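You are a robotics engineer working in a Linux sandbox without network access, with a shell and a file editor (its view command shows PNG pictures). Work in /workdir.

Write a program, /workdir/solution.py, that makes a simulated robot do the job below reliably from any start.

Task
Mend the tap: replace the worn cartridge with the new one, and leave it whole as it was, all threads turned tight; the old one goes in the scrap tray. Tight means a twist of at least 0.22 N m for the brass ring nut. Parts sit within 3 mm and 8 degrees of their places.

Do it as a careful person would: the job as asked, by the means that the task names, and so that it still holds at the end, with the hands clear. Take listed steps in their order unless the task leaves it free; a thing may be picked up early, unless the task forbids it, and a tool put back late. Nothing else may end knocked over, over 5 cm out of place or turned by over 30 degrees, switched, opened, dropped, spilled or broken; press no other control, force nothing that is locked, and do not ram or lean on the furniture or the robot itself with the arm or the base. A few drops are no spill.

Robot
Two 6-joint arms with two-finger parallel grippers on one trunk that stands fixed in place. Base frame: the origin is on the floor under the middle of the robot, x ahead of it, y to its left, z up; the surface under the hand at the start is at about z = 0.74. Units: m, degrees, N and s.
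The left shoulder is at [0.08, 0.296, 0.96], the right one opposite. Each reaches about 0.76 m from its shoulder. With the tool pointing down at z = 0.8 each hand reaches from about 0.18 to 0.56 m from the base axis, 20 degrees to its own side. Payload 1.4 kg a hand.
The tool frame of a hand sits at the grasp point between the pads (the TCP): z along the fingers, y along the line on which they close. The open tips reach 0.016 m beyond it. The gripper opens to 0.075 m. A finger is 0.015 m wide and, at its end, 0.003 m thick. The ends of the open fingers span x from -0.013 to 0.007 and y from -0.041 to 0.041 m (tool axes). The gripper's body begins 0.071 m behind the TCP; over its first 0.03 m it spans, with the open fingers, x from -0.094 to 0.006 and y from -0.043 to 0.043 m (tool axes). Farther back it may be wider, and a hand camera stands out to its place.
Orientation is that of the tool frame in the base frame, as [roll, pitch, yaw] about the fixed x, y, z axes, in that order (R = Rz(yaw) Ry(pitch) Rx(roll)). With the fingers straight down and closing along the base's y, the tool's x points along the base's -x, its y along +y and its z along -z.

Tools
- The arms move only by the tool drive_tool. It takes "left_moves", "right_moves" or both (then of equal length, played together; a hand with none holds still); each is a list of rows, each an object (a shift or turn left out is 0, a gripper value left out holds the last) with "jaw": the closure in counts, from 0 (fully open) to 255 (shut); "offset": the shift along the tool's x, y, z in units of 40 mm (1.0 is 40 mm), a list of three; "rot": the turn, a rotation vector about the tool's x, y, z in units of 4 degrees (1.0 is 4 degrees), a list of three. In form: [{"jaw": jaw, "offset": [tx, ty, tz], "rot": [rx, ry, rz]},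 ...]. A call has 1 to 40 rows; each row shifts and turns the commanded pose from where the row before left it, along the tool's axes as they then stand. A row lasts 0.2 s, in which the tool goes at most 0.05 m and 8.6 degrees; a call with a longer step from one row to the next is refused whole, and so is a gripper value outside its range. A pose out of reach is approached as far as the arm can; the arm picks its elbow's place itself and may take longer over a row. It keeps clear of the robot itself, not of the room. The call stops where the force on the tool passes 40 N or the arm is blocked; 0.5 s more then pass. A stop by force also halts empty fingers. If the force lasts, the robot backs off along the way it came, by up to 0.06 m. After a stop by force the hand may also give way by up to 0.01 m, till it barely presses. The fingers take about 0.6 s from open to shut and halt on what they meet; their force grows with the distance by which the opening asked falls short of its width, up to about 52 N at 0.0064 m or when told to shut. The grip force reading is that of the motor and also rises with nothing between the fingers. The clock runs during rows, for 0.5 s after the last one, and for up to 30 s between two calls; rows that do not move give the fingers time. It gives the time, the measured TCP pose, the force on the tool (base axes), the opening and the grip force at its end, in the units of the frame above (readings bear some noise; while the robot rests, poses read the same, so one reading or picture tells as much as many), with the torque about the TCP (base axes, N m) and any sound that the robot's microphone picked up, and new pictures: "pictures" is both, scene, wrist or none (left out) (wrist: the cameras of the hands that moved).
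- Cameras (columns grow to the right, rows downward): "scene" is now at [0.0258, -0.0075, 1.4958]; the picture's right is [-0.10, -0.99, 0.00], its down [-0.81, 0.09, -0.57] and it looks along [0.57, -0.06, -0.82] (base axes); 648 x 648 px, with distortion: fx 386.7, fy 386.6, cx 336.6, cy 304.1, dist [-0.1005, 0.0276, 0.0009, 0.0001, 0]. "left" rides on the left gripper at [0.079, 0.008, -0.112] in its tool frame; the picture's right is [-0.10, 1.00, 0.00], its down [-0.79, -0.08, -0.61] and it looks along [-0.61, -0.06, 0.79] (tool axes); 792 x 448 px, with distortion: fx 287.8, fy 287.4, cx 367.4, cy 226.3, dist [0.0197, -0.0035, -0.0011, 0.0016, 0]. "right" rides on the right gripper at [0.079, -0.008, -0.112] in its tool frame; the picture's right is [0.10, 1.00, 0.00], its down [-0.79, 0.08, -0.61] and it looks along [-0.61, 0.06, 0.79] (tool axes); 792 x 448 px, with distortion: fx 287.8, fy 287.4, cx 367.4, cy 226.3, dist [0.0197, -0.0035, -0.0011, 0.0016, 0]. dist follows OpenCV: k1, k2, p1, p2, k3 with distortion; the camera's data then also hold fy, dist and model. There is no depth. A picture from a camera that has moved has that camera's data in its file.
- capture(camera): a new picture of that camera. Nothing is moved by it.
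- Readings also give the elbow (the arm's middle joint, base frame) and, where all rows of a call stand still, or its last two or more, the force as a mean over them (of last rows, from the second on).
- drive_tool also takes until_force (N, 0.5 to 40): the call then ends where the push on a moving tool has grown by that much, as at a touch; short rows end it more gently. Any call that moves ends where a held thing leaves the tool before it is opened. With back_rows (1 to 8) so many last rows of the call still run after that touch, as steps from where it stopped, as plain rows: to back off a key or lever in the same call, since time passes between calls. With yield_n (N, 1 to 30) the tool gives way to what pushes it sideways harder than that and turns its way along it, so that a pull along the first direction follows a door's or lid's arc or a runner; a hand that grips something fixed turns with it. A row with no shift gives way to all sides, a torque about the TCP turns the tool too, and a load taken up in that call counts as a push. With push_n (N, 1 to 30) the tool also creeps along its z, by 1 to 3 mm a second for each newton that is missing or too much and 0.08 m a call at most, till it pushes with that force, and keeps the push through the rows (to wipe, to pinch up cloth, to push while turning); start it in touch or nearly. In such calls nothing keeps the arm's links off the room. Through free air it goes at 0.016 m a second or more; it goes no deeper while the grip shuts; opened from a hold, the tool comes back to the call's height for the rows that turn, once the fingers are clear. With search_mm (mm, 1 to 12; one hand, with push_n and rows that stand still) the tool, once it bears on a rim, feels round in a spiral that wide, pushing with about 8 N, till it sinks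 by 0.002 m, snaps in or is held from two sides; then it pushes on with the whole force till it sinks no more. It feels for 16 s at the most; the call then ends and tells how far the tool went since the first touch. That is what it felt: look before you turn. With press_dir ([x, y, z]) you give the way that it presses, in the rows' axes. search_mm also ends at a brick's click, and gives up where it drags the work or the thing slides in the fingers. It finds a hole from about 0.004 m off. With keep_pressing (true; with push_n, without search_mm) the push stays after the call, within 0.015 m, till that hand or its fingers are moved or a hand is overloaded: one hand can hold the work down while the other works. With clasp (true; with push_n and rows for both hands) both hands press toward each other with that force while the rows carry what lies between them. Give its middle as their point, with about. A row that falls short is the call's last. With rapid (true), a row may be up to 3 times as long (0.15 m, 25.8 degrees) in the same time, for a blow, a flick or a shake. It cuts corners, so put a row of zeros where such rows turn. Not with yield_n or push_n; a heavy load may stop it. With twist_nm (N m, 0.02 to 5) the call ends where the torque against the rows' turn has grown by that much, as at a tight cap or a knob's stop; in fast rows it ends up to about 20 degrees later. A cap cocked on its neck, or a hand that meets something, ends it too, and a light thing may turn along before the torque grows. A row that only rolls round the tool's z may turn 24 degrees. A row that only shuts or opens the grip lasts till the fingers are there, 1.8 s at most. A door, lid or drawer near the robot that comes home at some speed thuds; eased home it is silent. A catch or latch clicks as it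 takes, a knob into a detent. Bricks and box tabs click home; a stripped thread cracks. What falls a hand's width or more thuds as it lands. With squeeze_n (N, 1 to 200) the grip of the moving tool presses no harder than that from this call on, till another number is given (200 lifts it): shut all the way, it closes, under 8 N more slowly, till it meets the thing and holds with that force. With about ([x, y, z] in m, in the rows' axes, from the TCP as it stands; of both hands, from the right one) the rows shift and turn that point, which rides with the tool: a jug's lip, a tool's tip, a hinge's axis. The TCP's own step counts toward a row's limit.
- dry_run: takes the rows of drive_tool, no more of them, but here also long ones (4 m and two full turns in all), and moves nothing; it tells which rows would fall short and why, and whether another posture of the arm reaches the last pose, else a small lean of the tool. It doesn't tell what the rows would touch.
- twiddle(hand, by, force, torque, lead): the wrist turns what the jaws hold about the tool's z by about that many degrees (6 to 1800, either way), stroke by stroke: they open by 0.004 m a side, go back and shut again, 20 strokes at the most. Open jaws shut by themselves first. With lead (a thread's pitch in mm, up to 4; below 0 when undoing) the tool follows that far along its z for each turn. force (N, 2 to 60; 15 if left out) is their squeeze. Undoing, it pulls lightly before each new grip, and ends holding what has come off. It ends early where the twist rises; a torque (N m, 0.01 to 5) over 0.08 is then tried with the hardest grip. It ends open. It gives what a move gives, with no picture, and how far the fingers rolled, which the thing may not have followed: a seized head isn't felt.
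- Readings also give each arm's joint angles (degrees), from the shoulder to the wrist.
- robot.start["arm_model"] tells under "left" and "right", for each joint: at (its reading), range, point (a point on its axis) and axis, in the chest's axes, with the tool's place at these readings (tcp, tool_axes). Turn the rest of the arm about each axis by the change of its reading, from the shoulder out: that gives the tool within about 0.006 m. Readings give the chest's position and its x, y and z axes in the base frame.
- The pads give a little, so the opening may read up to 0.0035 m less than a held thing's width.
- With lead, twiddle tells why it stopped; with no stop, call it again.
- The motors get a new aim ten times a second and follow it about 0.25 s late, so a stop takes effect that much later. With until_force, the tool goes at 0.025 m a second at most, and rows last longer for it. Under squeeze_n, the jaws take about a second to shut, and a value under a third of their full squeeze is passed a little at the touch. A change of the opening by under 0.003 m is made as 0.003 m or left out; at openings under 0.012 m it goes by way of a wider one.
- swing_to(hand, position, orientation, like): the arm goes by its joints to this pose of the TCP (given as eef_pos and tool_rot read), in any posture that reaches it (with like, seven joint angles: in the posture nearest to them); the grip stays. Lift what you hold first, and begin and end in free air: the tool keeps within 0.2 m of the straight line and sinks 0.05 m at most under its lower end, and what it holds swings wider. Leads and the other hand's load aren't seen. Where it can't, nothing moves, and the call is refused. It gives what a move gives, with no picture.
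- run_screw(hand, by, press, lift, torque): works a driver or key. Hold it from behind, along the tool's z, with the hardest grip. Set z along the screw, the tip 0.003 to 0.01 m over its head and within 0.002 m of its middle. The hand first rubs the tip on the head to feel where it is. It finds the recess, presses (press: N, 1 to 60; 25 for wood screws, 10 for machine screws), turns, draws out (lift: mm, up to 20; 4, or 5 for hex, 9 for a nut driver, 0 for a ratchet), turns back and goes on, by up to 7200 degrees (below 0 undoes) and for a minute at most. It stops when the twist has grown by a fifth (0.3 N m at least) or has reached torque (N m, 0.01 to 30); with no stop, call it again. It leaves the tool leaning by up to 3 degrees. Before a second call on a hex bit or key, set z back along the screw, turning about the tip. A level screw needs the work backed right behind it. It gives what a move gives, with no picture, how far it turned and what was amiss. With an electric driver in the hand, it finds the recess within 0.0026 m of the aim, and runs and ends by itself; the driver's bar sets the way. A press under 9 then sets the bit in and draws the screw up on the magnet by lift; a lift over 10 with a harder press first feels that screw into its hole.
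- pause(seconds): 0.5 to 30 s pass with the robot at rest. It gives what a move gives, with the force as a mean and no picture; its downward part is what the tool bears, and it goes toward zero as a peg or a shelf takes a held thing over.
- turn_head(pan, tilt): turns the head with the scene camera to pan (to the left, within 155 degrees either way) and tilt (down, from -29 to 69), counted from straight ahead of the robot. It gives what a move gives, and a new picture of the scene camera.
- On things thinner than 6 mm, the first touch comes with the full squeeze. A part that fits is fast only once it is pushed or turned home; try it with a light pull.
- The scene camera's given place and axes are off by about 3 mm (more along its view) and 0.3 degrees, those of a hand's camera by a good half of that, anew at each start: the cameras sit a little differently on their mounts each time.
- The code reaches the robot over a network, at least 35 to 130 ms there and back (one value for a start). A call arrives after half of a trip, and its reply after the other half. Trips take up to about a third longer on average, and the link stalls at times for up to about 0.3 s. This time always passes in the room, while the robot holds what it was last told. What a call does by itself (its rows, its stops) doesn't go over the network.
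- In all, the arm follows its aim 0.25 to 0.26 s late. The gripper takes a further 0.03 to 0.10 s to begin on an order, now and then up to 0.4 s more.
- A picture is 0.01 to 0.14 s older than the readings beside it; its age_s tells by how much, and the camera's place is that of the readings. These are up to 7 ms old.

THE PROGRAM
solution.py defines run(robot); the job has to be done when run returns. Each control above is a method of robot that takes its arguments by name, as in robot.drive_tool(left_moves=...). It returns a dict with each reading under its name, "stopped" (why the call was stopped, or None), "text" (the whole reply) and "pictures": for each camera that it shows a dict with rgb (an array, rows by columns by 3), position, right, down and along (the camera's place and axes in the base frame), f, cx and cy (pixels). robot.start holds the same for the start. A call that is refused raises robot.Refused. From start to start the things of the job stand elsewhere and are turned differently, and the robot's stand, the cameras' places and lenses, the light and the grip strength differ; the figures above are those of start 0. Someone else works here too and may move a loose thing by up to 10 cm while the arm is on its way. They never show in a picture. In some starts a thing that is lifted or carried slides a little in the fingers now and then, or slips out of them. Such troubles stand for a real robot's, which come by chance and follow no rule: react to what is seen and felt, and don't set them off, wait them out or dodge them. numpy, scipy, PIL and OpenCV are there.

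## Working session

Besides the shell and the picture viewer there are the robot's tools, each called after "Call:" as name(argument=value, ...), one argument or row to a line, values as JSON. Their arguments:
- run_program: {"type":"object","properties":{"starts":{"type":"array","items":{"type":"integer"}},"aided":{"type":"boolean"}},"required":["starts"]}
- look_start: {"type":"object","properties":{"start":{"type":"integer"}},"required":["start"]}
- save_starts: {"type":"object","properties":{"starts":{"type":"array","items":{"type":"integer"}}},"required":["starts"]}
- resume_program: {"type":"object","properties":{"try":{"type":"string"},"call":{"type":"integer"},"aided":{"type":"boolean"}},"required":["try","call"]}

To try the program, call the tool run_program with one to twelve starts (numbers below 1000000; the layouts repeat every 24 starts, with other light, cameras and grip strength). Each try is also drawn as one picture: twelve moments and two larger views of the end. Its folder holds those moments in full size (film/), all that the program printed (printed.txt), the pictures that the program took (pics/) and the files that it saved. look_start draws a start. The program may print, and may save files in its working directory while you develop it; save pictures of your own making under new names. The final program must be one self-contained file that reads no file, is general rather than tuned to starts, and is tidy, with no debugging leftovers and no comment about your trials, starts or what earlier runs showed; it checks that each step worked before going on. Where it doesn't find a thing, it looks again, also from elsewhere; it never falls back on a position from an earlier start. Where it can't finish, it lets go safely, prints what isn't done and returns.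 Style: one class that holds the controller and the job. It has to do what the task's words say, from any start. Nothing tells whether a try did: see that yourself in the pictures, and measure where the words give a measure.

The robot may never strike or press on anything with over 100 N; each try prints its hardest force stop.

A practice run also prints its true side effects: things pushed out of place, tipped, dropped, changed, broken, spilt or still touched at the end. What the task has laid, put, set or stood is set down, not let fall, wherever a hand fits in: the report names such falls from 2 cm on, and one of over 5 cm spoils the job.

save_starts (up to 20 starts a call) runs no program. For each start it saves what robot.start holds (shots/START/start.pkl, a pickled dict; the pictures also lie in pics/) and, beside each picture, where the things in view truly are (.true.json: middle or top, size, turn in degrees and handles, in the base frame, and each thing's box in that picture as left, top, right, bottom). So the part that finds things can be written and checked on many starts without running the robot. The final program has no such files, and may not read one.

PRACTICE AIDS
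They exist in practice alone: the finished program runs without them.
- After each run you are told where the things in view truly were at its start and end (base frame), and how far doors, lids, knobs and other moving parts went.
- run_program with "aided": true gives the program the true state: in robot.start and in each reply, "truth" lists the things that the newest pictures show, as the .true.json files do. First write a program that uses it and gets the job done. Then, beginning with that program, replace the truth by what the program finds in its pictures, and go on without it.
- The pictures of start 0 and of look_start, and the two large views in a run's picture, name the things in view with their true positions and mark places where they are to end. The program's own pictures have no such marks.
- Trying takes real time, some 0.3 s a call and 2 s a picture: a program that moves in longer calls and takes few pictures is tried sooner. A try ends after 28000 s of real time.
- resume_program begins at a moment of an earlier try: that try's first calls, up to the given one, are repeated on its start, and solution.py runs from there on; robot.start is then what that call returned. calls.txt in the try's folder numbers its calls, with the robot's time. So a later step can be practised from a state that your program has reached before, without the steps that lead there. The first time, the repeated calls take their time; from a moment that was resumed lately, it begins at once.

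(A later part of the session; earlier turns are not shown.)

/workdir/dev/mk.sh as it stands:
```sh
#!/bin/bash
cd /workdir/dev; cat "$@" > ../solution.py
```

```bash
            log(head,'pic',D.pics,r,fs,'hold',arm.hold[0]*1e3,'x',D.fits[-1].x*[1e3,1e3,1e3,1,1,1],cmp(arm.part,*self.held_pose(arm)))
        elif name=='look':
            if arm.part: log(' held at',(self.held_pose(arm)[0]-self.tap.p)*1e3,cmp(arm.part,*self.held_pose(arm)))
        elif not enter: log(head,'' if r is None else r,state(self,arm))
        return r
    setattr(TapMender,name,g)
for n in ('take_off','scrap','put_on','pick','park','offer','align','set_down','find','calibrate'): hook(n,True)
for n in ('travel','settle','sink','push','grasp','release','wind','rise','sight_tap','sight_thing','sight_held','look','is_bare'): hook(n,False)
_send=TapMender.send
def send(self,arm,aims,*a,**k):
    q0=arm.motor; n=len(aims)
    try: _send(self,arm,aims,*a,**k)
    finally: D.moves.append((D.calls,arm.name,q0,arm.motor,arm.aim,arm.wrench,n,bool(arm.stopped),arm.part.name if arm.part else None))
TapMender.send=send
RESUME=None
def run(robot):
    if RESUME:
        job=TapMender.__new__(TapMender); job.__dict__,D.off=pickle.load(open(RESUME[0],'rb')); job.robot=Proxy(robot); D.calls=int(RESUME[0].split('_')[-1][:-4])
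        job.robot.start=dict(pickle.load(open('/workdir/shots/%d/start.pkl'%RESUME[2],'rb')))
        steps=job.steps; job.steps=lambda: steps()[RESUME[1]:]; job.survey=lambda: None
        cal=job.calibrate; job.calibrate=lambda arm,n: True if n>1 else cal(arm,n)
    else: job=TapMender(Proxy(robot))
    try: job.mend()
    except Exception: log(traceback.format_exc()); print('FAILED',traceback.format_exc()[-300:])
    pickle.dump((D.looks,D.moves),open('looks.pkl','wb'))
E
cat > mk.sh <<'E'
#!/bin/bash
# mk.sh [final | statefile step layout]
cd /workdir/src
if [ "$1" = final ]; then cat [a-f]_*.py > ../solution.py
else cat [a-f]_*.py z_dbg.py > ../solution.py
  [ -n "$1" ] && sed -i "s#^RESUME=None#RESUME=('/workdir/runs/$1',$2,$3)#" ../solution.py
fi
python3 -m py_compile ../solution.py
E
chmod +x mk.sh; ./mk.sh
cat > /tmp/t5.py <<'E'
exec(open('/workdir/src/lib.py').read())
exec(''.join(open(f'/workdir/src/{f}.py').read() for f in ('d_control','e_look','f_job')))
ims=[]
for i in range(24):
    o=pickle.load(open(glob.glob(f'/workdir/runs/02[01]_start{i}/survey.pkl')[0],'rb'))
    rb=Record(start=pickle.load(open(f'/workdir/shots/{i}/start.pkl','rb')),turn_head=lambda **k:o)
    J=TapMender(rb)
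    for a in J.arms: a.q=a.motor=HOME*[a.side,1,1,1,1,1]
    t0=time.time(); J.survey(); a=J.main
    out=[i,a.name,f'{wrap(J.tap.yaw):.0f}',len(J.spots),len(J.clutter),f'{time.time()-t0:.1f}s']
    for p in J.parts:
        c=J.tap_costs(p); out+=[p.name[:4],'%d,%d'%J.cheapest(c),f'{c.min():.1f}']
    for b in J.arms:
        c=J.grip_costs(b,J.new,J.new.p); out+=['| new','%d,%d'%J.cheapest(c),f'{c.min():.1f}']
        c=J.grip_costs(b,J.worn,J.tray.p+0.004*UP); out+=['tray','%d,%d'%J.cheapest(c),f'{c.min():.1f}']
    print(*out)
    if i in (0,5,9,15,8,19):
        v=next(J.scene_views()); im=draw(v,[],size=490); z=490/648
        for u in project(v,J.spots): cv2.circle(im,tuple((u*z).astype(int)),0,(255,255,255))
        for c in J.clutter:
            cv2.polylines(im,[cv2.convexHull((project(v,c.p+boxes(c)[0]@spin(Z,c.yaw).T)*z).astype(np.int32))],True,(255,255,0))
        ims.append(im)
sheet(ims,3)
E
python3 /tmp/t5.py
```

```text
0 left -90 1917 3 0.4s leve -90,5 0.1 dome -10,5 0.0 ring -10,5 0.2 worn -10,5 0.0 new  0,5 0.0 | new -10,30 0.9 tray -50,5 12.5 | new 70,50 1.0 tray 0,5 0.0
1 left -90 1788 3 0.4s leve -90,5 0.1 dome -10,5 0.0 ring -10,5 0.2 worn -10,5 0.0 new  0,5 0.0 | new -50,20 0.3 tray -40,50 1.1 | new 30,5 0.0 tray 120,5 0.2
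2 left -91 1959 3 0.4s leve -90,5 0.4 dome 0,10 0.1 ring 0,10 0.4 worn 0,10 0.1 new  0,10 0.1 | new -50,25 0.4 tray -50,5 12.5 | new 30,5 0.0 tray 0,5 0.0
3 left -90 1712 2 0.4s leve -90,5 0.2 dome -10,5 0.0 ring -10,5 0.2 worn -10,5 0.0 new  0,5 0.0 | new -40,50 0.9 tray -60,50 1.1 | new -10,35 0.7 tray 0,5 0.0
4 left -90 1674 3 0.4s leve -90,5 0.2 dome 0,5 0.0 ring 0,5 0.2 worn 0,5 0.0 new  0,5 0.0 | new -40,30 0.5 tray -30,5 0.0 | new 20,5 0.0 tray 40,15 0.2
5 left -90 1739 3 0.4s leve -90,5 0.2 dome -10,5 0.0 ring -10,5 0.2 worn -10,5 0.0 new  0,5 0.0 | new 50,45 1.2 tray -50,5 12.5 | new 90,5 12.9 tray 10,10 0.1
6 left -90 1798 3 0.4s leve -90,5 0.2 dome 0,5 0.0 ring 0,5 0.2 worn 0,5 0.0 new  0,5 0.0 | new -10,5 0.0 tray -50,30 0.5 | new 60,35 0.6 tray 20,5 0.0
7 left -90 1899 3 0.4s leve -90,5 0.2 dome 10,5 0.0 ring 10,5 0.2 worn 10,5 0.0 new  0,5 0.0 | new -10,5 0.6 tray -50,40 0.7 | new -10,0 13.0 tray 10,5 0.0
8 left -90 2014 3 0.4s leve -90,5 0.2 dome -10,5 0.0 ring -10,5 0.2 worn -10,5 0.0 new  0,5 0.0 | new -30,45 0.8 tray -40,5 12.5 | new 30,35 0.6 tray 10,20 0.3
9 right -135 1045 1 0.4s leve -100,5 0.8 dome -30,5 0.1 ring -30,5 0.2 worn 10,5 0.0 new  -40,5 0.2 | new -60,5 14.9 tray -180,5 12.7 | new -20,5 12.4 tray 0,30 0.5
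10 left -90 1624 3 0.4s leve -90,5 0.2 dome -10,5 0.0 ring -10,5 0.2 worn -10,5 0.0 new  0,5 0.0 | new -40,15 0.2 tray -10,5 12.6 | new 30,10 0.1 tray -10,25 0.5
11 left -90 1671 3 0.4s leve -90,5 0.2 dome 10,5 0.0 ring 10,5 0.2 worn 10,5 0.0 new  0,5 0.0 | new -30,20 0.4 tray -50,5 0.0 | new 30,20 0.3 tray 50,5 0.0
12 left -90 1840 2 0.4s leve -90,5 0.2 dome 0,5 0.0 ring 0,5 0.2 worn 0,5 0.0 new  0,5 0.0 | new -30,15 0.2 tray -40,45 0.8 | new 40,15 0.2 tray 110,5 0.2
13 left -90 1859 3 0.4s leve -90,5 0.2 dome 10,5 0.0 ring 10,5 0.2 worn 10,5 0.0 new  0,5 0.0 | new -30,5 0.0 tray -30,40 0.7 | new 40,25 0.4 tray 30,25 0.4
14 left -90 1849 3 0.4s leve -90,5 0.1 dome -10,5 0.0 ring -10,5 0.2 worn -10,5 0.0 new  0,5 0.0 | new -20,35 0.6 tray -40,5 12.5 | new 30,20 0.3 tray 10,20 0.4Traceback (most recent call last):
  File "/tmp/t5.py", line 9, in <module>
    t0=time.time(); J.survey(); a=J.main
                    ~~~~~~~~^^
  File "<string>", line 417, in survey
RuntimeError: the tap is nowhere to be seen
```

View /tmp/m.png

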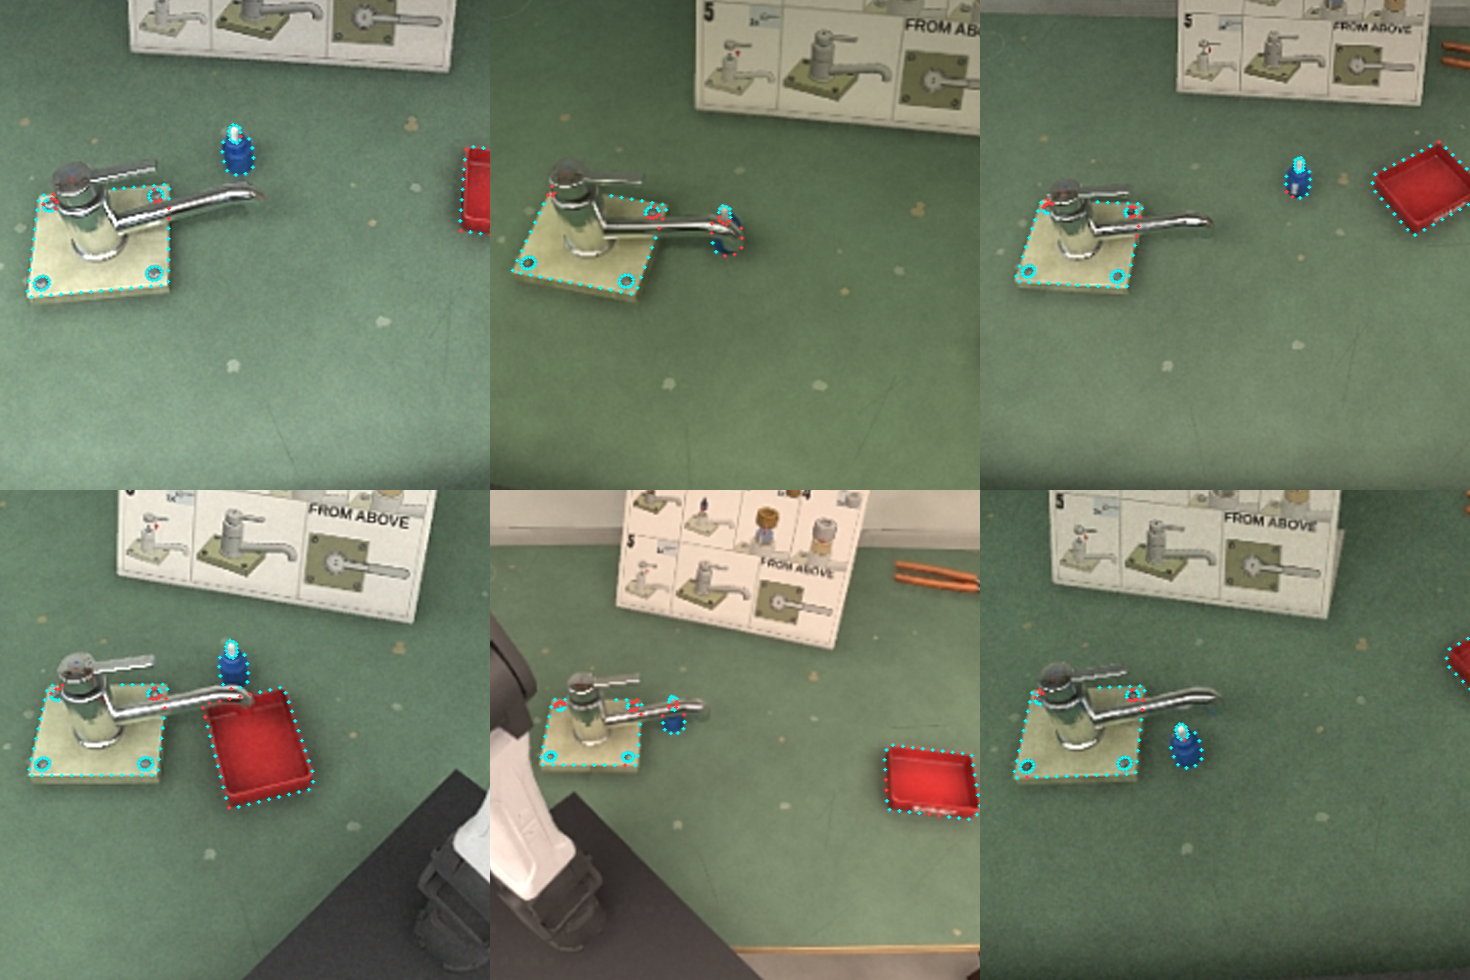

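```bash
cd /workdir/src; wc -l *.py; cat mk.sh; cat a_geom.py b_shapes.py
```

```text
  115 a_geom.py
  103 b_shapes.py
  202 c_vision.py
  268 d_control.py
  177 e_look.py
  415 f_job.py
   33 lib.py
   94 z_dbg.py
 1407 total
#!/bin/bash
# mk.sh [final | statefile step layout]
cd /workdir/src
if [ "$1" = final ]; then cat [a-f]_*.py > ../solution.py
else cat [a-f]_*.py z_dbg.py > ../solution.py
  [ -n "$1" ] && sed -i "s#^RESUME=None#RESUME=('/workdir/runs/$1',$2,$3)#" ../solution.py
fi
python3 -m py_compile ../solution.py
"""Mend a mixer tap: strip it, scrap the worn cartridge, fit the new one and rebuild it.

Lengths are metres and angles degrees, in the robot's base frame, unless a name says otherwise.
A pose is a position and a rotation matrix. A part's own frame sits in the middle of its foot,
with z up and x along its lever arm or key; the tap's frame has x along the spout.
"""
from types import SimpleNamespace as Record

import cv2
import numpy as np
from scipy import ndimage
from scipy.spatial.transform import Rotation

X, Y, Z = 0, 1, 2
UP = np.array([0.0, 0.0, 1.0])
MM = 1e-3
TABLE = 0.74


# ---------------------------------------------------------------- geometry

def spin(axis, degrees):
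    """Rotation matrices about a coordinate axis."""
    angle = np.radians(degrees)
    i, j = (axis + 1) % 3, (axis + 2) % 3
    R = np.zeros(np.shape(angle) + (3, 3))
    R[..., axis, axis] = 1
    R[..., i, i] = R[..., j, j] = np.cos(angle)
    R[..., j, i] = np.sin(angle)
    R[..., i, j] = -np.sin(angle)
    return R


def apply(R, v):
    return (R @ np.asarray(v, float)[..., None])[..., 0]


def to_vector(R):
    return np.degrees(Rotation.from_matrix(R).as_rotvec())


def to_matrix(vector):
    return Rotation.from_rotvec(np.radians(vector)).as_matrix()


def length(v):
    return np.linalg.norm(v, axis=-1)


def unit(v):
    return v / np.maximum(length(v), 1e-12)[..., None]


def wrap(degrees):
    return (degrees + 180) % 360 - 180


def bearing(v):
    return np.degrees(np.arctan2(v[..., Y], v[..., X]))


def pointing(heading, tilt=0.0):
    """Tool axes with the camera behind the heading and the fingers tilted forward along it."""
    return spin(Z, heading) @ spin(Y, 180 - np.asarray(tilt, float))


def nudged(p, R, x):
    """A pose shifted by x[:3] and turned about its own origin by the rotation vector x[3:]."""
    return p + x[:3], to_matrix(x[3:]) @ R


def difference(p, R, p0, R0):
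    return np.r_[p - p0, to_vector(R @ R0.T)]


# ---------------------------------------------------------------- the arms
# Joints: swing, shoulder, elbow bend, wrist pitch, wrist side, roll; alike for both arms.

LINKS = np.array([0.264, 0.2522, 0.074])
SHOULDER_OFFSET = 0.02
TCP_FROM_WRIST = np.array([0.044, 0.0, 0.1663])
JOINT_LOW = np.array([-140.0, -85.0, 10.0, -70.0, -84.0, -116.0])
JOINT_HIGH = np.array([140.0, 114.0, 150.0, 100.0, 84.0, 116.0])
FRICTION = np.array([0.48, 0.85, 0.3, 0.38, 0.45, 0.4])     # how far a joint trails its aim
BACKLASH = np.array([0.18, 0, 0, 0, 0, 0])                  # how far a link trails its motor
STIFFNESS = np.array([75.0, 80.0, 80.0, 10.0, 10.0, 10.0])  # N m per radian


def forward(base, q):
    pitch = np.radians(np.cumsum(q[..., 1:4], axis=-1))
    out, up = SHOULDER_OFFSET + np.sin(pitch) @ LINKS, np.cos(pitch) @ LINKS
    swing = spin(Z, q[..., 0])
    R = swing @ spin(Y, q[..., 1:4].sum(-1)) @ spin(X, q[..., 4]) @ spin(Z, q[..., 5])
    return base + apply(swing, np.stack([out, 0 * out, up], -1)) + apply(R, TCP_FROM_WRIST), R


def inverse(base, p, R):
    """Joints for tool poses, elbow up; the elbow comes out straight where a pose is too far."""
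    wrist = p - apply(R, TCP_FROM_WRIST) - base
    swing = bearing(wrist)
    M = spin(Z, -swing) @ R
    pitch = np.arctan2(M[..., 0, 2], M[..., 2, 2]) % (2 * np.pi)
    side = -np.arcsin(np.clip(M[..., 1, 2], -1, 1))
    roll = np.arctan2(M[..., 1, 0], M[..., 1, 1])
    upper, fore, last = LINKS
    out = length(wrist[..., :2]) - SHOULDER_OFFSET - last * np.sin(pitch)
    up = wrist[..., Z] - last * np.cos(pitch)
    elbow = np.arccos(np.clip((out ** 2 + up ** 2 - upper ** 2 - fore ** 2) / (2 * upper * fore), -1, 1))
    shoulder = np.arctan2(out, up) - np.arctan2(fore * np.sin(elbow), upper + fore * np.cos(elbow))
    return np.degrees(np.stack([np.radians(swing), shoulder, elbow, pitch - shoulder - elbow, side, roll], -1))


def slack(q):
    """Degrees left to the nearest joint limit."""
    return np.minimum(q - JOINT_LOW, JOINT_HIGH - q).min(-1)


# ---------------------------------------------------------------- the things (written in mm)
# A shape is a list of convex solids. The outline of a solid is looked for between its own tone
# and the one around it; it is hidden by other solids of the same layer or a higher one.
# Chrome sides mirror the table, so of chrome parts only the grey top is modelled.

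def drum(radius, *heights, at=(0, 0)):
    angles = np.radians(np.arange(0, 360, 7.5))
    return np.array([(at[X] + radius * np.cos(a), at[Y] + radius * np.sin(a), z) for z in heights for a in angles])


def block(xs, ys, zs):
    return np.array([(x, y, z) for x in xs for y in ys for z in zs], float)


def solid(points, tone=None, around=None, layer=0, skirt=0, faces=None):
    return Record(points=points * MM, tone=tone, around=around or f"not {tone}", layer=layer,
                  skirt=skirt * MM, faces=faces)


def thing(name, shape, radius, waist, bulk, period=0, **sizes):
    """A thing's model. waist: the height of its middle as it shows; period: the turn after which
    it looks the same (0 if round); bulk: rounded boxes (x, half length, half width, radius, top).
    Parts also have: seat, the height of their foot on the tap; rim, that at which they stall if
    offered off-centre; clear, that at which they are free of the tap; grip, the height of the TCP
    over their foot; and width, between the fingers.
    """
    return Record(name=name, shape=shape, radius=radius * MM, waist=waist * MM, bulk=np.array(bulk) * MM,
                  period=period, p=None, yaw=0.0, where="table", **{k: v * MM for k, v in sizes.items()})


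def boxes(item):
    """The corners of the rounded boxes that a thing fills, in its own frame."""
    ring = drum(1, 0)[3::6]
    return [np.concatenate([(x, 0, z) + np.sign(ring) * (half_length, half_width, 0) + radius * ring for z in (0, top)])
            for x, half_length, half_width, radius, top in item.bulk]


def tap_model():
    plate = solid(block((-74.7, 74.7), (-64.7, 64.7), (18,)), "plate", "table", skirt=18)
    washers = [solid(drum(8, 18, 19.3, at=(x, y)), "grey", "plate", layer=1) for x in (-60, 60) for y in (-50, 50)]
    body = solid(drum(28, 18, 85), layer=2)
    bulk = [(0, 75, 65, 0, 24), (0, 0, 0, 27, 85), (55, 30, 0, 11, 70), (125, 40, 0, 11, 86)]
    return thing("tap", [plate, *washers, body], 70, 18, bulk, period=180)


def tray_model():
    shape = [solid(np.r_[block((-63, 63), (-48, 48), (0,)), block((-65, 65), (-50, 50), (30,))], "red")]
    return thing("scrap tray", shape, 57, 15, [(0, 65, 50, 0, 30)], period=180, floor=4)


def lever_model():
    shape = [solid(drum(19.7, 20), "grey"), solid(block((15, 86), (-7, 7), (31,)), "grey")]
    return thing("lever", shape, 20, 20, [(0, 0, 0, 21, 26), (45, 34, 0, 8, 33)], period=360,
                 seat=114, rim=129, clear=139, grip=20, width=41)


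def dome_model():
    shape = [solid(drum(25.8, 31), "grey"), solid(drum(13.5, 34), "not grey", "grey", layer=1)]
    return thing("dome", shape, 26, 31, [(0, 0, 0, 27, 34)], seat=75, rim=103, clear=139, grip=20, width=52.5)


def nut_model():
    return thing("ring nut", [solid(drum(23.1, 0, 27), "brass")], 24, 15, [(0, 0, 0, 24, 27)],
                 seat=76, rim=98, clear=139, grip=20, width=46)


def cartridge_model(name, colour, keyed):
    shape = [solid(drum(17.5, 0, 32.6), colour), solid(drum(12, 32.6, 46), colour)]
    if keyed:
        shape += [solid(block((-4.5, 4.5), (-4.5, 4.5), (46, 66)), "grey", layer=1),
                  solid(block((17.2, 19.5), (-4, 4), (9, 29)), "grey", layer=1, faces=(1, 0, 0))]
    return thing(name, shape, 19, 22, [(0, 0, 0, 19, 46), (0, 0, 0, 7, 66)], period=360 * keyed,
                 seat=65, rim=85, clear=93, grip=38, width=34)


SPOUT = np.linspace((80, 0, 64), (160, 0, 82), 12) * MM     # points along the top of the spout
KEY_SLOT = -90                                              # bearing of the key's slot from the spout
THREAD_PITCH = 1.5 * MM
THREAD_LENGTH = 1080                                        # degrees from the nut's seat till it is free
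OPEN = 75 * MM


def hand_solids(opening):
    """The two fingers, the gripper's body and its camera, as points in the tool frame."""
    half = opening / 2 / MM
    sections = ((16, -3, 6, 3.5), (0, -15, 8, 7), (-20, -29, 10, 12), (-40, -42, 10, 17), (-71, -62, 10, 24))
    finger = np.concatenate([block((front, back), (half, half + thick), (z,)) for z, front, back, thick in sections])
    body = block((-94, -40, 12), (-48, 0, 48), (-67, -97))
    return [finger * MM, finger * [1, -1, 1] * MM, body * MM]


def arm_solids(base, q):
    """Generous hulls round an arm's upper arm, forearm and hand."""
    pitch = np.radians(np.cumsum(q[1:3]))
    links = np.c_[np.sin(pitch), [0, 0], np.cos(pitch)] * LINKS[:2, None] @ spin(Z, q[0]).T
    chain = [base - 0.05 * UP, *(base + np.cumsum(links, axis=0)), forward(base, q)[0]]
    ball = np.r_[drum(85, -30, 30), drum(40, -80, 80)] * MM
    return [np.r_[a + ball, b + ball] for a, b in zip(chain, chain[1:])]


WRIST = np.r_[block((45, 100), (-25, 25), (-100,)), block((-100, 10), (-50, 50), (-200,))] * MM
```

```bash
cd /workdir/src; cat c_vision.py d_control.py
```

```text
# ---------------------------------------------------------------- pictures
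# Colours are told apart by log(R/G) and log(B/G), counted from those of the table top.

TONES = {
    "table": lambda red, blue: np.hypot(red, blue) < 0.12,
    "grey": lambda red, blue: np.hypot(red - 0.19, blue - 0.16) < 0.12,
    "plate": lambda red, blue: (abs(red - 0.24) < 0.14) & (abs(blue + 0.18) < 0.23),
    "brown": lambda red, blue: np.hypot(red - 0.45, blue + 0.22) < 0.24,
    "brass": lambda red, blue: (blue < -0.35) & (abs(red - 0.45) < 0.35),
    "blue": lambda red, blue: blue - red > 0.55,
    "red": lambda red, blue: red > 0.8,
}
PROBE = 2.5         # pixels from an edge at which the tones on its two sides are read
SPACING = 5.0       # pixels between the points of an outline


def make_view(picture, p=None, R=None):
    """A picture prepared for measuring, seen from the given camera pose or its own."""
    if p is None:
        p, R = camera_of(picture)
    rgb = picture["rgb"].astype(np.float32)
    soft = np.log(cv2.GaussianBlur(rgb, (0, 0), 0.8) + 4)
    red, blue = soft[..., 0] - soft[..., 1], soft[..., 2] - soft[..., 1]
    green = np.where(soft[..., 1] > np.log(40), -np.maximum(red, blue), -1)
    table = green >= 0.6 * max(np.percentile(green, 93), 0) if green.max() > 0 else green == green.max()
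    return Record(p=p, R=R, rgb=rgb, red=red - np.median(red[table]), blue=blue - np.median(blue[table]),
                  focal=np.array([picture["f"], picture.get("fy", picture["f"])]),
                  centre=np.array([picture["cx"], picture["cy"]]), dist=picture.get("dist", [0] * 5),
                  open=np.ones(rgb.shape[:2], np.uint8), tones={})


def camera_of(picture):
    axes = np.array([picture["right"], picture["down"], picture["along"]], float).T
    return np.array(picture["position"], float), Rotation.from_matrix(axes).as_matrix()


def tone(view, name):
    """Where a tone shows (or, with "not", any other), as a map of ones and zeros."""
    if name not in view.tones:
        found = TONES[name.split()[-1]](view.red, view.blue)
        view.tones[name] = ((found != name.startswith("not")) * view.open).astype(np.float32)
    return view.tones[name]


def flatten(view, points):
    local = (points - view.p) @ view.R
    return local[..., :2] / np.maximum(local[..., 2:], 0.01)


def project(view, points):
    x, y = np.moveaxis(np.clip(flatten(view, points), -2.5, 2.5), -1, 0)
    k1, k2, p1, p2, k3 = view.dist
    r2 = np.minimum(x * x + y * y, 3.0)
    gain = 1 + r2 * (k1 + r2 * (k2 + r2 * k3))
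    bent = [x * gain + 2 * p1 * x * y + p2 * (r2 + 2 * x * x), y * gain + p1 * (r2 + 2 * y * y) + 2 * p2 * x * y]
    return np.stack(bent, -1) * view.focal + view.centre


def sample(image, pixels):
    """Image values at sub-pixel places; zero outside the picture."""
    rows = np.asarray(pixels, np.float32).reshape(len(pixels), -1, 2)
    return cv2.remap(image, rows, None, cv2.INTER_LINEAR).reshape(np.shape(pixels)[:-1] + image.shape[2:])


def blank(view, points, margin=3):
    """Leave out the part of a view that a convex thing covers."""
    hull = cv2.convexHull(np.rint(project(view, points)).astype(np.int32))
    cv2.fillConvexPoly(view.open, hull, 0)
    cv2.polylines(view.open, [hull], True, 0, 2 * margin)
    view.tones.clear()


def outline(view, shape, p, R):
    """For each solid of a shape at a pose: the visible points of its outline and their normals."""
    hulls = []
    for body in shape:
        points = p + body.points @ R.T
        if body.faces is None or unit((view.p - p)[:2]) @ (R @ body.faces)[:2] > 0.1:
            flat = flatten(view, points).astype(np.float32)
            order = cv2.convexHull(flat, returnPoints=False)[:, 0]
            hulls.append((body, points[order], flat[order]))
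    pieces = []
    for body, corners, flat in hulls:
        if body.tone is None or len(corners) < 3:
            continue
        ring = np.r_[corners, corners[:1]]
        run = np.r_[0, np.cumsum(length(np.diff(np.r_[flat, flat[:1]], axis=0)))] * view.focal[0]
        count = int(np.clip(run[-1] / SPACING, 12, 120))
        at = (np.arange(count) + 0.5) * run[-1] / count
        points, ahead, behind = (np.stack([np.interp(at + d, run, c) for c in ring.T], -1) for d in (0, 1, -1))
        pixels = project(view, points)
        normals = unit(project(view, ahead) - project(view, behind))[:, ::-1] * [1, -1]
        seen = sample(view.open, pixels) > 0
        for other, _, cover in hulls:
            if other is not body and other.layer >= body.layer:
                sides = unit(np.roll(cover, -1, 0) - cover)[:, ::-1] * [1, -1]
                outside = (flatten(view, points) @ sides.T - (cover * sides).sum(1)).max(1)
                seen &= outside * view.focal[0] > 1
        if seen.any():
            skirt = np.maximum(((project(view, points - body.skirt * UP) - pixels) * normals).sum(1), 0)
            pieces.append(Record(body=body, points=points[seen], pixels=pixels[seen], normals=normals[seen],
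                                 skirt=skirt[seen]))
    return pieces


def agreement(view, piece, pixels, probe=PROBE):
    """How well the tones on both sides of an outline's points fit, were they at these pixels."""
    inside = pixels - probe * piece.normals[:, None]
    outside = pixels + (probe + piece.skirt)[:, None, None] * piece.normals[:, None]
    return sample(tone(view, piece.body.tone), inside) * sample(tone(view, piece.body.around), outside)


def find_edges(view, piece, reach):
    """For an outline's points: how far out along the normal the edge lies, and whether there is one."""
    steps = np.arange(-reach - 1.5, reach + 1.6, 0.5)
    line = piece.pixels[:, None] + steps[:, None] * piece.normals[:, None]
    along = piece.normals[:, None, ::-1] * [1, -1]
    profile = sum(sample(view.rgb, line + k * along) for k in (-1, 0, 1)) / 3
    slope = ndimage.convolve1d(length(profile[:, 2:] - profile[:, :-2]), [0.25, 0.5, 0.25], axis=1)
    steps, line = steps[2:-2], line[:, 2:-2]
    before, here, after = slope[:, :-2], slope[:, 1:-1], slope[:, 2:]
    peaks = (here >= before) & (here >= after) & (here > 2.5) & (agreement(view, piece, line) > 0.5)
    best = np.argmax(peaks * np.sqrt(here) * np.exp(-0.5 * (steps / reach) ** 2), axis=1)
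    before, here, after, found = (a[np.arange(len(best)), best] for a in (before, here, after, peaks))
    return steps[best] + 0.25 * (before - after) / np.minimum(before - 2 * here + after, -1e-6), found


def fit(view, shape, p, R, spread, start=np.zeros(6), reaches=(6, 4, 3, 2)):
    """Fit a shape's outline to a view, given the covariance of its pose about (p, R).

    Returns the change of pose, its covariance, the number of points that lie on an edge and
    their share of all visible ones.
    """
    x, doubt, hits, prior = start, spread, np.zeros(1), np.linalg.inv(spread)
    for reach in reaches:
        origin, axes = nudged(p, R, x)
        pieces = outline(view, shape, origin, axes)
        if not pieces:
            break
        points, pixels, normals = (np.concatenate([getattr(piece, key) for piece in pieces])
                                   for key in ("points", "pixels", "normals"))
        offsets, found = map(np.concatenate, zip(*(find_edges(view, piece, reach) for piece in pieces)))
        pull = np.stack([((project(view, points + 1e-5 * e) - pixels) * normals).sum(1) / 1e-5
                         for e in np.eye(3)], -1)
        slopes = np.c_[pull, np.radians(np.cross(points - origin, pull))]
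        step = np.zeros(6)
        for tolerance in (reach, reach / 2, reach / 3):
            weights = found / (1 + ((offsets - slopes @ step) / tolerance) ** 2) / (0.4 * reach) ** 2
            doubt = np.linalg.inv(prior + slopes.T @ (slopes * weights[:, None]))
            step = doubt @ (slopes.T @ (offsets * weights) - prior @ x)
        x, hits = x + step, found & (abs(offsets - slopes @ step) < 1.2)
    return Record(x=x, doubt=doubt, hits=int(hits.sum()), share=hits.mean())


def match(view, shape, p, R, yaws, reach):
    """The pose near (p, R), turned by one of these yaws and shifted by up to so many pixels, that suits best."""
    step = max(1.5, reach / 15)
    span = np.arange(-reach, reach + 0.1, step)
    shifts = np.stack(np.meshgrid(span, span), -1).reshape(-1, 2)
    best, pose = -np.inf, (p, R)
    for yaw in yaws:
        axes = spin(Z, yaw) @ R
        pieces = outline(view, shape, p, axes)
        if pieces:
            scores = sum((agreement(view, piece, piece.pixels[:, None] + shifts, max(PROBE, step)) - 0.3).sum(0)
                         for piece in pieces)
            scores += ndimage.uniform_filter(scores.reshape(len(span), -1), 3, mode="nearest").ravel()
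            if scores.max() > best:
                middle = np.concatenate([piece.points for piece in pieces]).mean(0)
                slopes = (project(view, middle + 1e-4 * np.eye(3)[:2]) - project(view, middle)).T / 1e-4
                best, pose = scores.max(), (p + np.r_[np.linalg.lstsq(slopes, shifts[scores.argmax()], rcond=None)[0], 0], axes)
    return pose


def table_grid(centre, radius, step, height=0.0):
    span = np.arange(-radius, radius + step / 2, step)
    return np.stack(np.broadcast_arrays(centre[X] + span[:, None], centre[Y] + span, TABLE + height), -1)


def patches(view, item, near, radius, count=4):
    """Places on the table near a point where a patch of a thing's tone and size shows."""
    grid = table_grid(near, radius, item.radius / 6, item.waist)
    shown = sample(tone(view, item.shape[0].tone), project(view, grid))
    strength = cv2.GaussianBlur(shown, (0, 0), 3.5) - cv2.GaussianBlur(shown, (0, 0), 9)
    peaks = (strength == ndimage.maximum_filter(strength, 9)) & (strength > 0.05)
    return grid[peaks][np.argsort(-strength[peaks])[:count]] - item.waist * UP


def reaches_for(pixels):
    """Narrowing search widths for edges that may lie so many pixels off at first."""
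    return np.geomspace(np.clip(pixels, 3, 14), 2, 4 if pixels < 8 else 6)


def model_error(view, item, p):
    """Covariance of the pose error that a slightly wrong size or outline of a model causes."""
    waist = item.waist * UP
    small = item.radius < 0.04
    columns = [np.r_[(p + waist - view.p) * (0.01 if small else 0.002), 0, 0, 0]]
    columns += [np.r_[np.radians(np.cross(waist, axis)), axis] * (2.0 if small else 0.1) for axis in np.eye(3)[:2]]
    return np.transpose(columns) @ columns


# ---------------------------------------------------------------- the robot and its job
# What is estimated of each arm: joint offsets, their drifting part, a shift of the whole arm,
# and the camera's error on its mount (shift, turn).
OFFSETS, DRIFT, SHIFT, MOUNT = slice(0, 6), slice(6, 12), slice(12, 15), slice(15, 21)
ERROR_SPREAD = np.r_[0.8, 0.8, 0.8, 4.5, 1.5, 3.5, 0.1, 0.15, 0.2, 0.3, 0.3, 0.3,
                     [20 * MM] * 3, [1.5 * MM] * 3, [0.4] * 3]
HOME = np.array([95.0, 0.0, 85.0, 85.0, 0.0, 0.0])      # swung out to the arm's own side
HEADINGS = np.arange(-180, 180, 10.0)[:, None]          # grips are chosen on this grid
TILTS = np.arange(0, 51, 5.0)
IMPOSSIBLE = 10.0                                       # the cost of a grip that can't be made
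TIGHT = 0.45                                            # N m as read, which includes the wrist's friction


class TapMender:
    """Drives the two arms by what their cameras see, and mends the tap.

    A step that did not work raises RuntimeError and is tried again from the state it left.
    """

    def __init__(self, robot):
        self.robot = robot
        self.arms = [self.new_arm("left", 1), self.new_arm("right", -1)]
        self.main = None
        self.tap, self.tray = tap_model(), tray_model()
        self.lever, self.dome, self.nut = lever_model(), dome_model(), nut_model()
        self.worn = cartridge_model("worn cartridge", "brown", keyed=False)
        self.new = cartridge_model("new cartridge", "blue", keyed=True)
        self.parts = [self.lever, self.dome, self.nut, self.worn, self.new]
        self.platform = thing("robot's platform", [], 0, 0, [(0, 120, 430, 0, 130)])
        self.platform.p = np.array([0.047, 0, TABLE])
        self.clutter = []
        self.spots = np.zeros((0, 3))
        self.nut_undone = 0.0

    # ------------------------------------------------------------ an arm's state

    def new_arm(self, name, side):
        start = self.robot.start
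        arm = Record(name=name, side=side, base=np.array(start["chest position"]) + [0.06, 0.3 * side, 0],
                     errors=np.zeros(len(ERROR_SPREAD)), doubt=np.diag(ERROR_SPREAD ** 2),
                     q=None, part=None, hold=None, calibrated=False)
        self.read(arm, start)
        arm.aim = arm.motor
        p, R = forward(arm.base, arm.motor)
        place, axes = camera_of(start["pictures"][name])
        arm.mount = R.T @ (place - p), R.T @ axes
        return arm

    def read(self, arm, reply):
        R = Rotation.from_euler("xyz", reply[f"{arm.name}_tool_rot"], degrees=True).as_matrix()
        self.track(arm, np.array(reply[f"{arm.name}_eef_pos"]), R)
        arm.opening = reply[f"{arm.name}_width"]
        arm.wrench = np.r_[reply[f"{arm.name}_ft_force"], reply[f"{arm.name}_wrist_torque"]]
        arm.stopped = reply["stopped"]
        arm.heard = " ".join(line for line in reply["text"].splitlines() if line.startswith("heard"))

    @staticmethod
    def track(arm, p, R):
        """Take in the pose that the motors read; what was learnt of the drift fades as they move."""
        arm.motor = inverse(arm.base, p, R)
        before = arm.motor if arm.q is None else arm.q
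        arm.q = np.clip(before, arm.motor - BACKLASH, arm.motor + BACKLASH)
        kept = np.ones(len(arm.errors))
        kept[DRIFT] = np.exp(-0.02 - length(arm.q - before) / 60)
        arm.errors = arm.errors * kept
        arm.doubt = arm.doubt * np.outer(kept, kept) + np.diag((1 - kept ** 2) * ERROR_SPREAD ** 2)

    @staticmethod
    def tool(arm, q=None, errors=None):
        """Where the tool truly is, as far as the arm's errors are known."""
        q = arm.q if q is None else q
        errors = arm.errors if errors is None else errors
        return forward(arm.base + errors[SHIFT], q + errors[OFFSETS] + errors[DRIFT])

    @staticmethod
    def joints(arm, p, R):
        return inverse(arm.base + arm.errors[SHIFT], p, R) - arm.errors[OFFSETS] - arm.errors[DRIFT]

    def reach(self, arm, p, R):
        """Joints for a pose; where it is out of reach, the tool leans outward as little as will do."""
        leans = np.arange(0, 40, 0.25)[:, None] * unit(np.cross(p - arm.base, UP))
        options = self.joints(arm, p, to_matrix(leans) @ R)
        return np.clip(options[np.argmax(np.minimum(slack(options), 0))], JOINT_LOW, JOINT_HIGH)

    def camera(self, arm, errors=None):
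        errors = arm.errors if errors is None else errors
        p, R = self.tool(arm, errors=errors)
        place, axes = nudged(*arm.mount, errors[MOUNT])
        return p + R @ place, R @ axes

    def held_pose(self, arm):
        p, R = self.tool(arm)
        return p + R @ arm.hold[0], R @ arm.hold[1]

    @staticmethod
    def jacobian(arm):
        """The tool's shift (m) and turn (rad) per radian of each joint."""
        p, R = forward(arm.base, arm.motor)
        columns = [difference(*forward(arm.base, arm.motor + 0.01 * e), p, R) / 0.01 for e in np.eye(6)]
        return np.transpose(columns) * np.repeat([np.degrees(1), 1], 3)[:, None]

    # ------------------------------------------------------------ moving

    def send(self, arm, aims, opening=None, rest=0, **options):
        """Set the fingers, if an opening is given, then lead the arm's aim through these joints."""
        rows = [] if opening is None else [{"jaw": int(round(255 * (1 - min(opening / OPEN, 1))))}]
        for aim in aims:
            step = difference(*forward(arm.base, aim), *forward(arm.base, arm.aim))
            count = int(max(length(step[:3]) / 0.047, length(step[3:]) / 8.3)) + 1
            p, R = forward(arm.base, np.linspace(arm.aim, aim, count + 1))
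            rows += [{"offset": (R[i].T @ (p[i + 1] - p[i]) / 0.04).tolist(),
                      "rot": (to_vector(R[i].T @ R[i + 1]) / 4).tolist()} for i in range(count)]
            arm.aim = aim
        rows += [{}] * rest
        for first in range(0, len(rows), 40):
            self.read(arm, self.robot.drive_tool(**{f"{arm.name}_moves": rows[first:first + 40]}, **options))
            if arm.stopped:
                arm.aim = arm.motor
                break
        if arm.part and arm.opening < arm.part.width - 8 * MM:
            self.lose(arm)

    def follow(self, arm, path, free=True, **options):
        """Run through joint positions, one a row, aiming ahead of each by the joints' friction.

        After a move in free air the lead is known to equal the friction, which corrects the
        account that is kept of the aim.
        """
        start, lead, aims = arm.q, arm.aim - arm.q, []
        for before, q in zip([start, *path], path):
            way = np.sign(q - before)
            grown = way * np.minimum(way * (lead + 4 * (q - before)), FRICTION)
            lead = np.where(way * lead < FRICTION, np.where(way == 0, lead, grown), lead)
            aims.append(q + lead)
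        self.send(arm, aims, **options)
        if free and not arm.stopped:
            way = np.sign(arm.q - start)
            last = np.sign(path[-1] - [start, *path][len(path) // 2])
            sliding = (abs(arm.q - start) > 0.35) & (last == way) & (way * lead > 0.99 * FRICTION)
            lead = arm.aim - arm.q
            arm.aim = arm.q + np.clip(lead - 0.6 * sliding * (lead - way * FRICTION), -1.15 * FRICTION, 1.15 * FRICTION)

    def paced(self, arm, path, stride, turn):
        """A fine joint path resampled into rows of at most this length and turn, eased at both ends."""
        p, R = forward(arm.base, path)
        cost = np.maximum(length(np.diff(p, axis=0)) / stride, length(to_vector(R[1:] @ R[:-1].transpose(0, 2, 1))) / turn)
        run = np.r_[0, np.cumsum(cost + 1e-9)]
        u = np.linspace(0, 1, int(np.ceil(1.15 * run[-1])) + 1)[1:]
        at = run[-1] * (u - 0.15 * np.sin(2 * np.pi * u) / (2 * np.pi))
        return np.stack([np.interp(at, run, joint) for joint in path.T], -1)

    def glide(self, arm, p, R, stride=0.02, **options):
        """Move the tool along a straight line."""
        p0, R0 = self.tool(arm)
        step = difference(p, R, p0, R0)
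        count = int(max(length(step[:3]) / 0.01, length(step[3:]) / 4)) + 1
        path = [arm.q] + [self.reach(arm, *nudged(p0, R0, u * step)) for u in np.arange(1, count + 1) / count]
        self.follow(arm, self.paced(arm, np.array(path), stride, 6), **options)

    def settle(self, arm, p, R, tolerance=1 * MM, tries=5):
        """Bring the tool to a pose and creep up on it; tells whether it got there."""
        for _ in range(tries):
            error = difference(*self.tool(arm), *self.tool(arm, self.reach(arm, p, R)))
            if length(error * [1, 1, 0.5, 0, 0, 0]) < tolerance and length(error[3:]) < tolerance / MM:
                return True
            self.glide(arm, p, R)
        return False

    def travel(self, arm, goal, opening=None):
        """Go to joint positions through free air, arching over whatever is in the way."""
        u = np.linspace(0, 1, 41)[:, None]
        direct = arm.q + (goal - arm.q) * (3 * u ** 2 - 2 * u ** 3)
        arches = np.array([0, 3, 6, 10, 15, 22, 30])
        paths = direct - arches[:, None, None] * np.sin(np.pi * u) * np.eye(6)[1]
        room = self.clearance(self.hand_points(arm, arm.opening), *self.tool(arm, paths))
        path = paths[np.argmax(np.minimum(room, 0.04).mean(1) - 2e-5 * arches)]
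        self.follow(arm, self.paced(arm, path, 0.04, 7.8), opening=opening, rest=1)
        if arm.stopped:
            raise RuntimeError(f"the {arm.name} arm was stopped on its way")

    def rise(self, arm, height):
        """Lift the tool straight up to a height above the table."""
        p, R = self.tool(arm)
        if p[Z] < TABLE + height:
            self.glide(arm, np.r_[p[:2], TABLE + height], R)

    def go_home(self, arm):
        home = HOME * [arm.side, 1, 1, 1, 1, 1]
        if length(arm.q - home) > 5:
            self.travel(arm, home)

    def push(self, arm, newtons):
        """Bear down (or, below zero, pull up) with a force, through the joints' own springiness.

        A pull is aimed straight up, so that the hand doesn't jump sideways as the part comes free.
        """
        J = self.jacobian(arm)[:3]
        force = np.linalg.solve(J / STIFFNESS @ J.T, UP) if newtons < 0 else UP
        aim = arm.motor - np.degrees(J.T @ force / STIFFNESS) * newtons / force[Z]
        self.send(arm, np.linspace(arm.aim, np.clip(aim, JOINT_LOW - 1, JOINT_HIGH + 1), 3)[1:], rest=1)

    def relax(self, arm):
        self.send(arm, [arm.q + np.clip(arm.aim - arm.q, -FRICTION / 2, FRICTION / 2)])

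    def sink(self, arm, p, R, step=3 * MM):
        """Lower the tool in steps to a pose beneath it; tells whether it got there unhindered."""
        stalls = 0
        while stalls < 3:
            height = self.tool(arm)[0][Z]
            if height < p[Z] + 1 * MM:
                return True
            self.follow(arm, [self.reach(arm, np.r_[p[:2], height - step], R)], free=False)
            stalled = height - self.tool(arm)[0][Z] < 0.3 * step
            stalls = stalls + 1 + (arm.wrench[Z] > 5.5) if stalled else 0
        return False

    # ------------------------------------------------------------ room to move in

    def things(self):
        return [item for item in (self.tap, self.tray, self.platform, *self.parts, *self.clutter)
                if item.p is not None and item.where != "hand"]

    def distance(self, points, spare=None):
        """How far points are from the nearest thing; those that stand at the spared place don't count."""
        room = np.full(points.shape[:-1], 1.0)
        for item in self.things():
            if spare is None or length((item.p - spare)[:2]) > 0.01:
                local = (points - item.p) @ spin(Z, item.yaw)
                for x, half_length, half_width, radius, top in item.bulk:
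                    aside = np.hypot(np.maximum(abs(local[..., X] - x) - half_length, 0),
                                     np.maximum(abs(local[..., Y]) - half_width, 0))
                    room = np.minimum(room, np.maximum(aside - radius, local[..., Z] - top))
        return room

    def clearance(self, points, p, R, spare=None):
        """For each tool pose, how near these points of the hand come to a thing or the table."""
        world = np.asarray(p)[..., None, :] + points @ np.swapaxes(R, -1, -2)
        return np.minimum(self.distance(world, spare), world[..., Z] - TABLE + 0.015).min(-1)

    @staticmethod
    def hand_points(arm, opening):
        points = [*hand_solids(opening), WRIST]
        if arm.part:
            points += [arm.hold[0] + box @ arm.hold[1].T for box in boxes(arm.part)]
        return np.concatenate(points)

    @staticmethod
    def gape(part):
        """The opening with which the fingers come to a part and leave it."""
        return min(part.width + 24 * MM, OPEN)

    def grip_costs(self, arm, part, foot, lift=0.03):
        """How awkward it is to hold a part at a place and lift it, for every heading and tilt."""
        p, R = foot + part.grip * UP, pointing(HEADINGS, TILTS)
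        low, high = self.joints(arm, p, R), self.joints(arm, p + lift * UP, R)
        spare = np.minimum(slack(low), slack(high))
        bend = np.minimum(low, high)[..., 2]
        room = self.clearance(self.hand_points(arm, self.gape(part)), p, R, spare=foot)
        return (0.02 * abs(TILTS - 5) + 0.002 * abs(low[..., 5]) + 0.03 * np.maximum(30 - bend, 0)
                + 0.1 * np.maximum(6 - spare, 0) + 100 * np.maximum(0.02 - room, 0)
                + IMPOSSIBLE * ((spare < 0) | (room < 3 * MM)))

    @staticmethod
    def cheapest(costs):
        i, j = np.unravel_index(np.argmin(costs), costs.shape)
        return HEADINGS[i, 0], TILTS[j]
```

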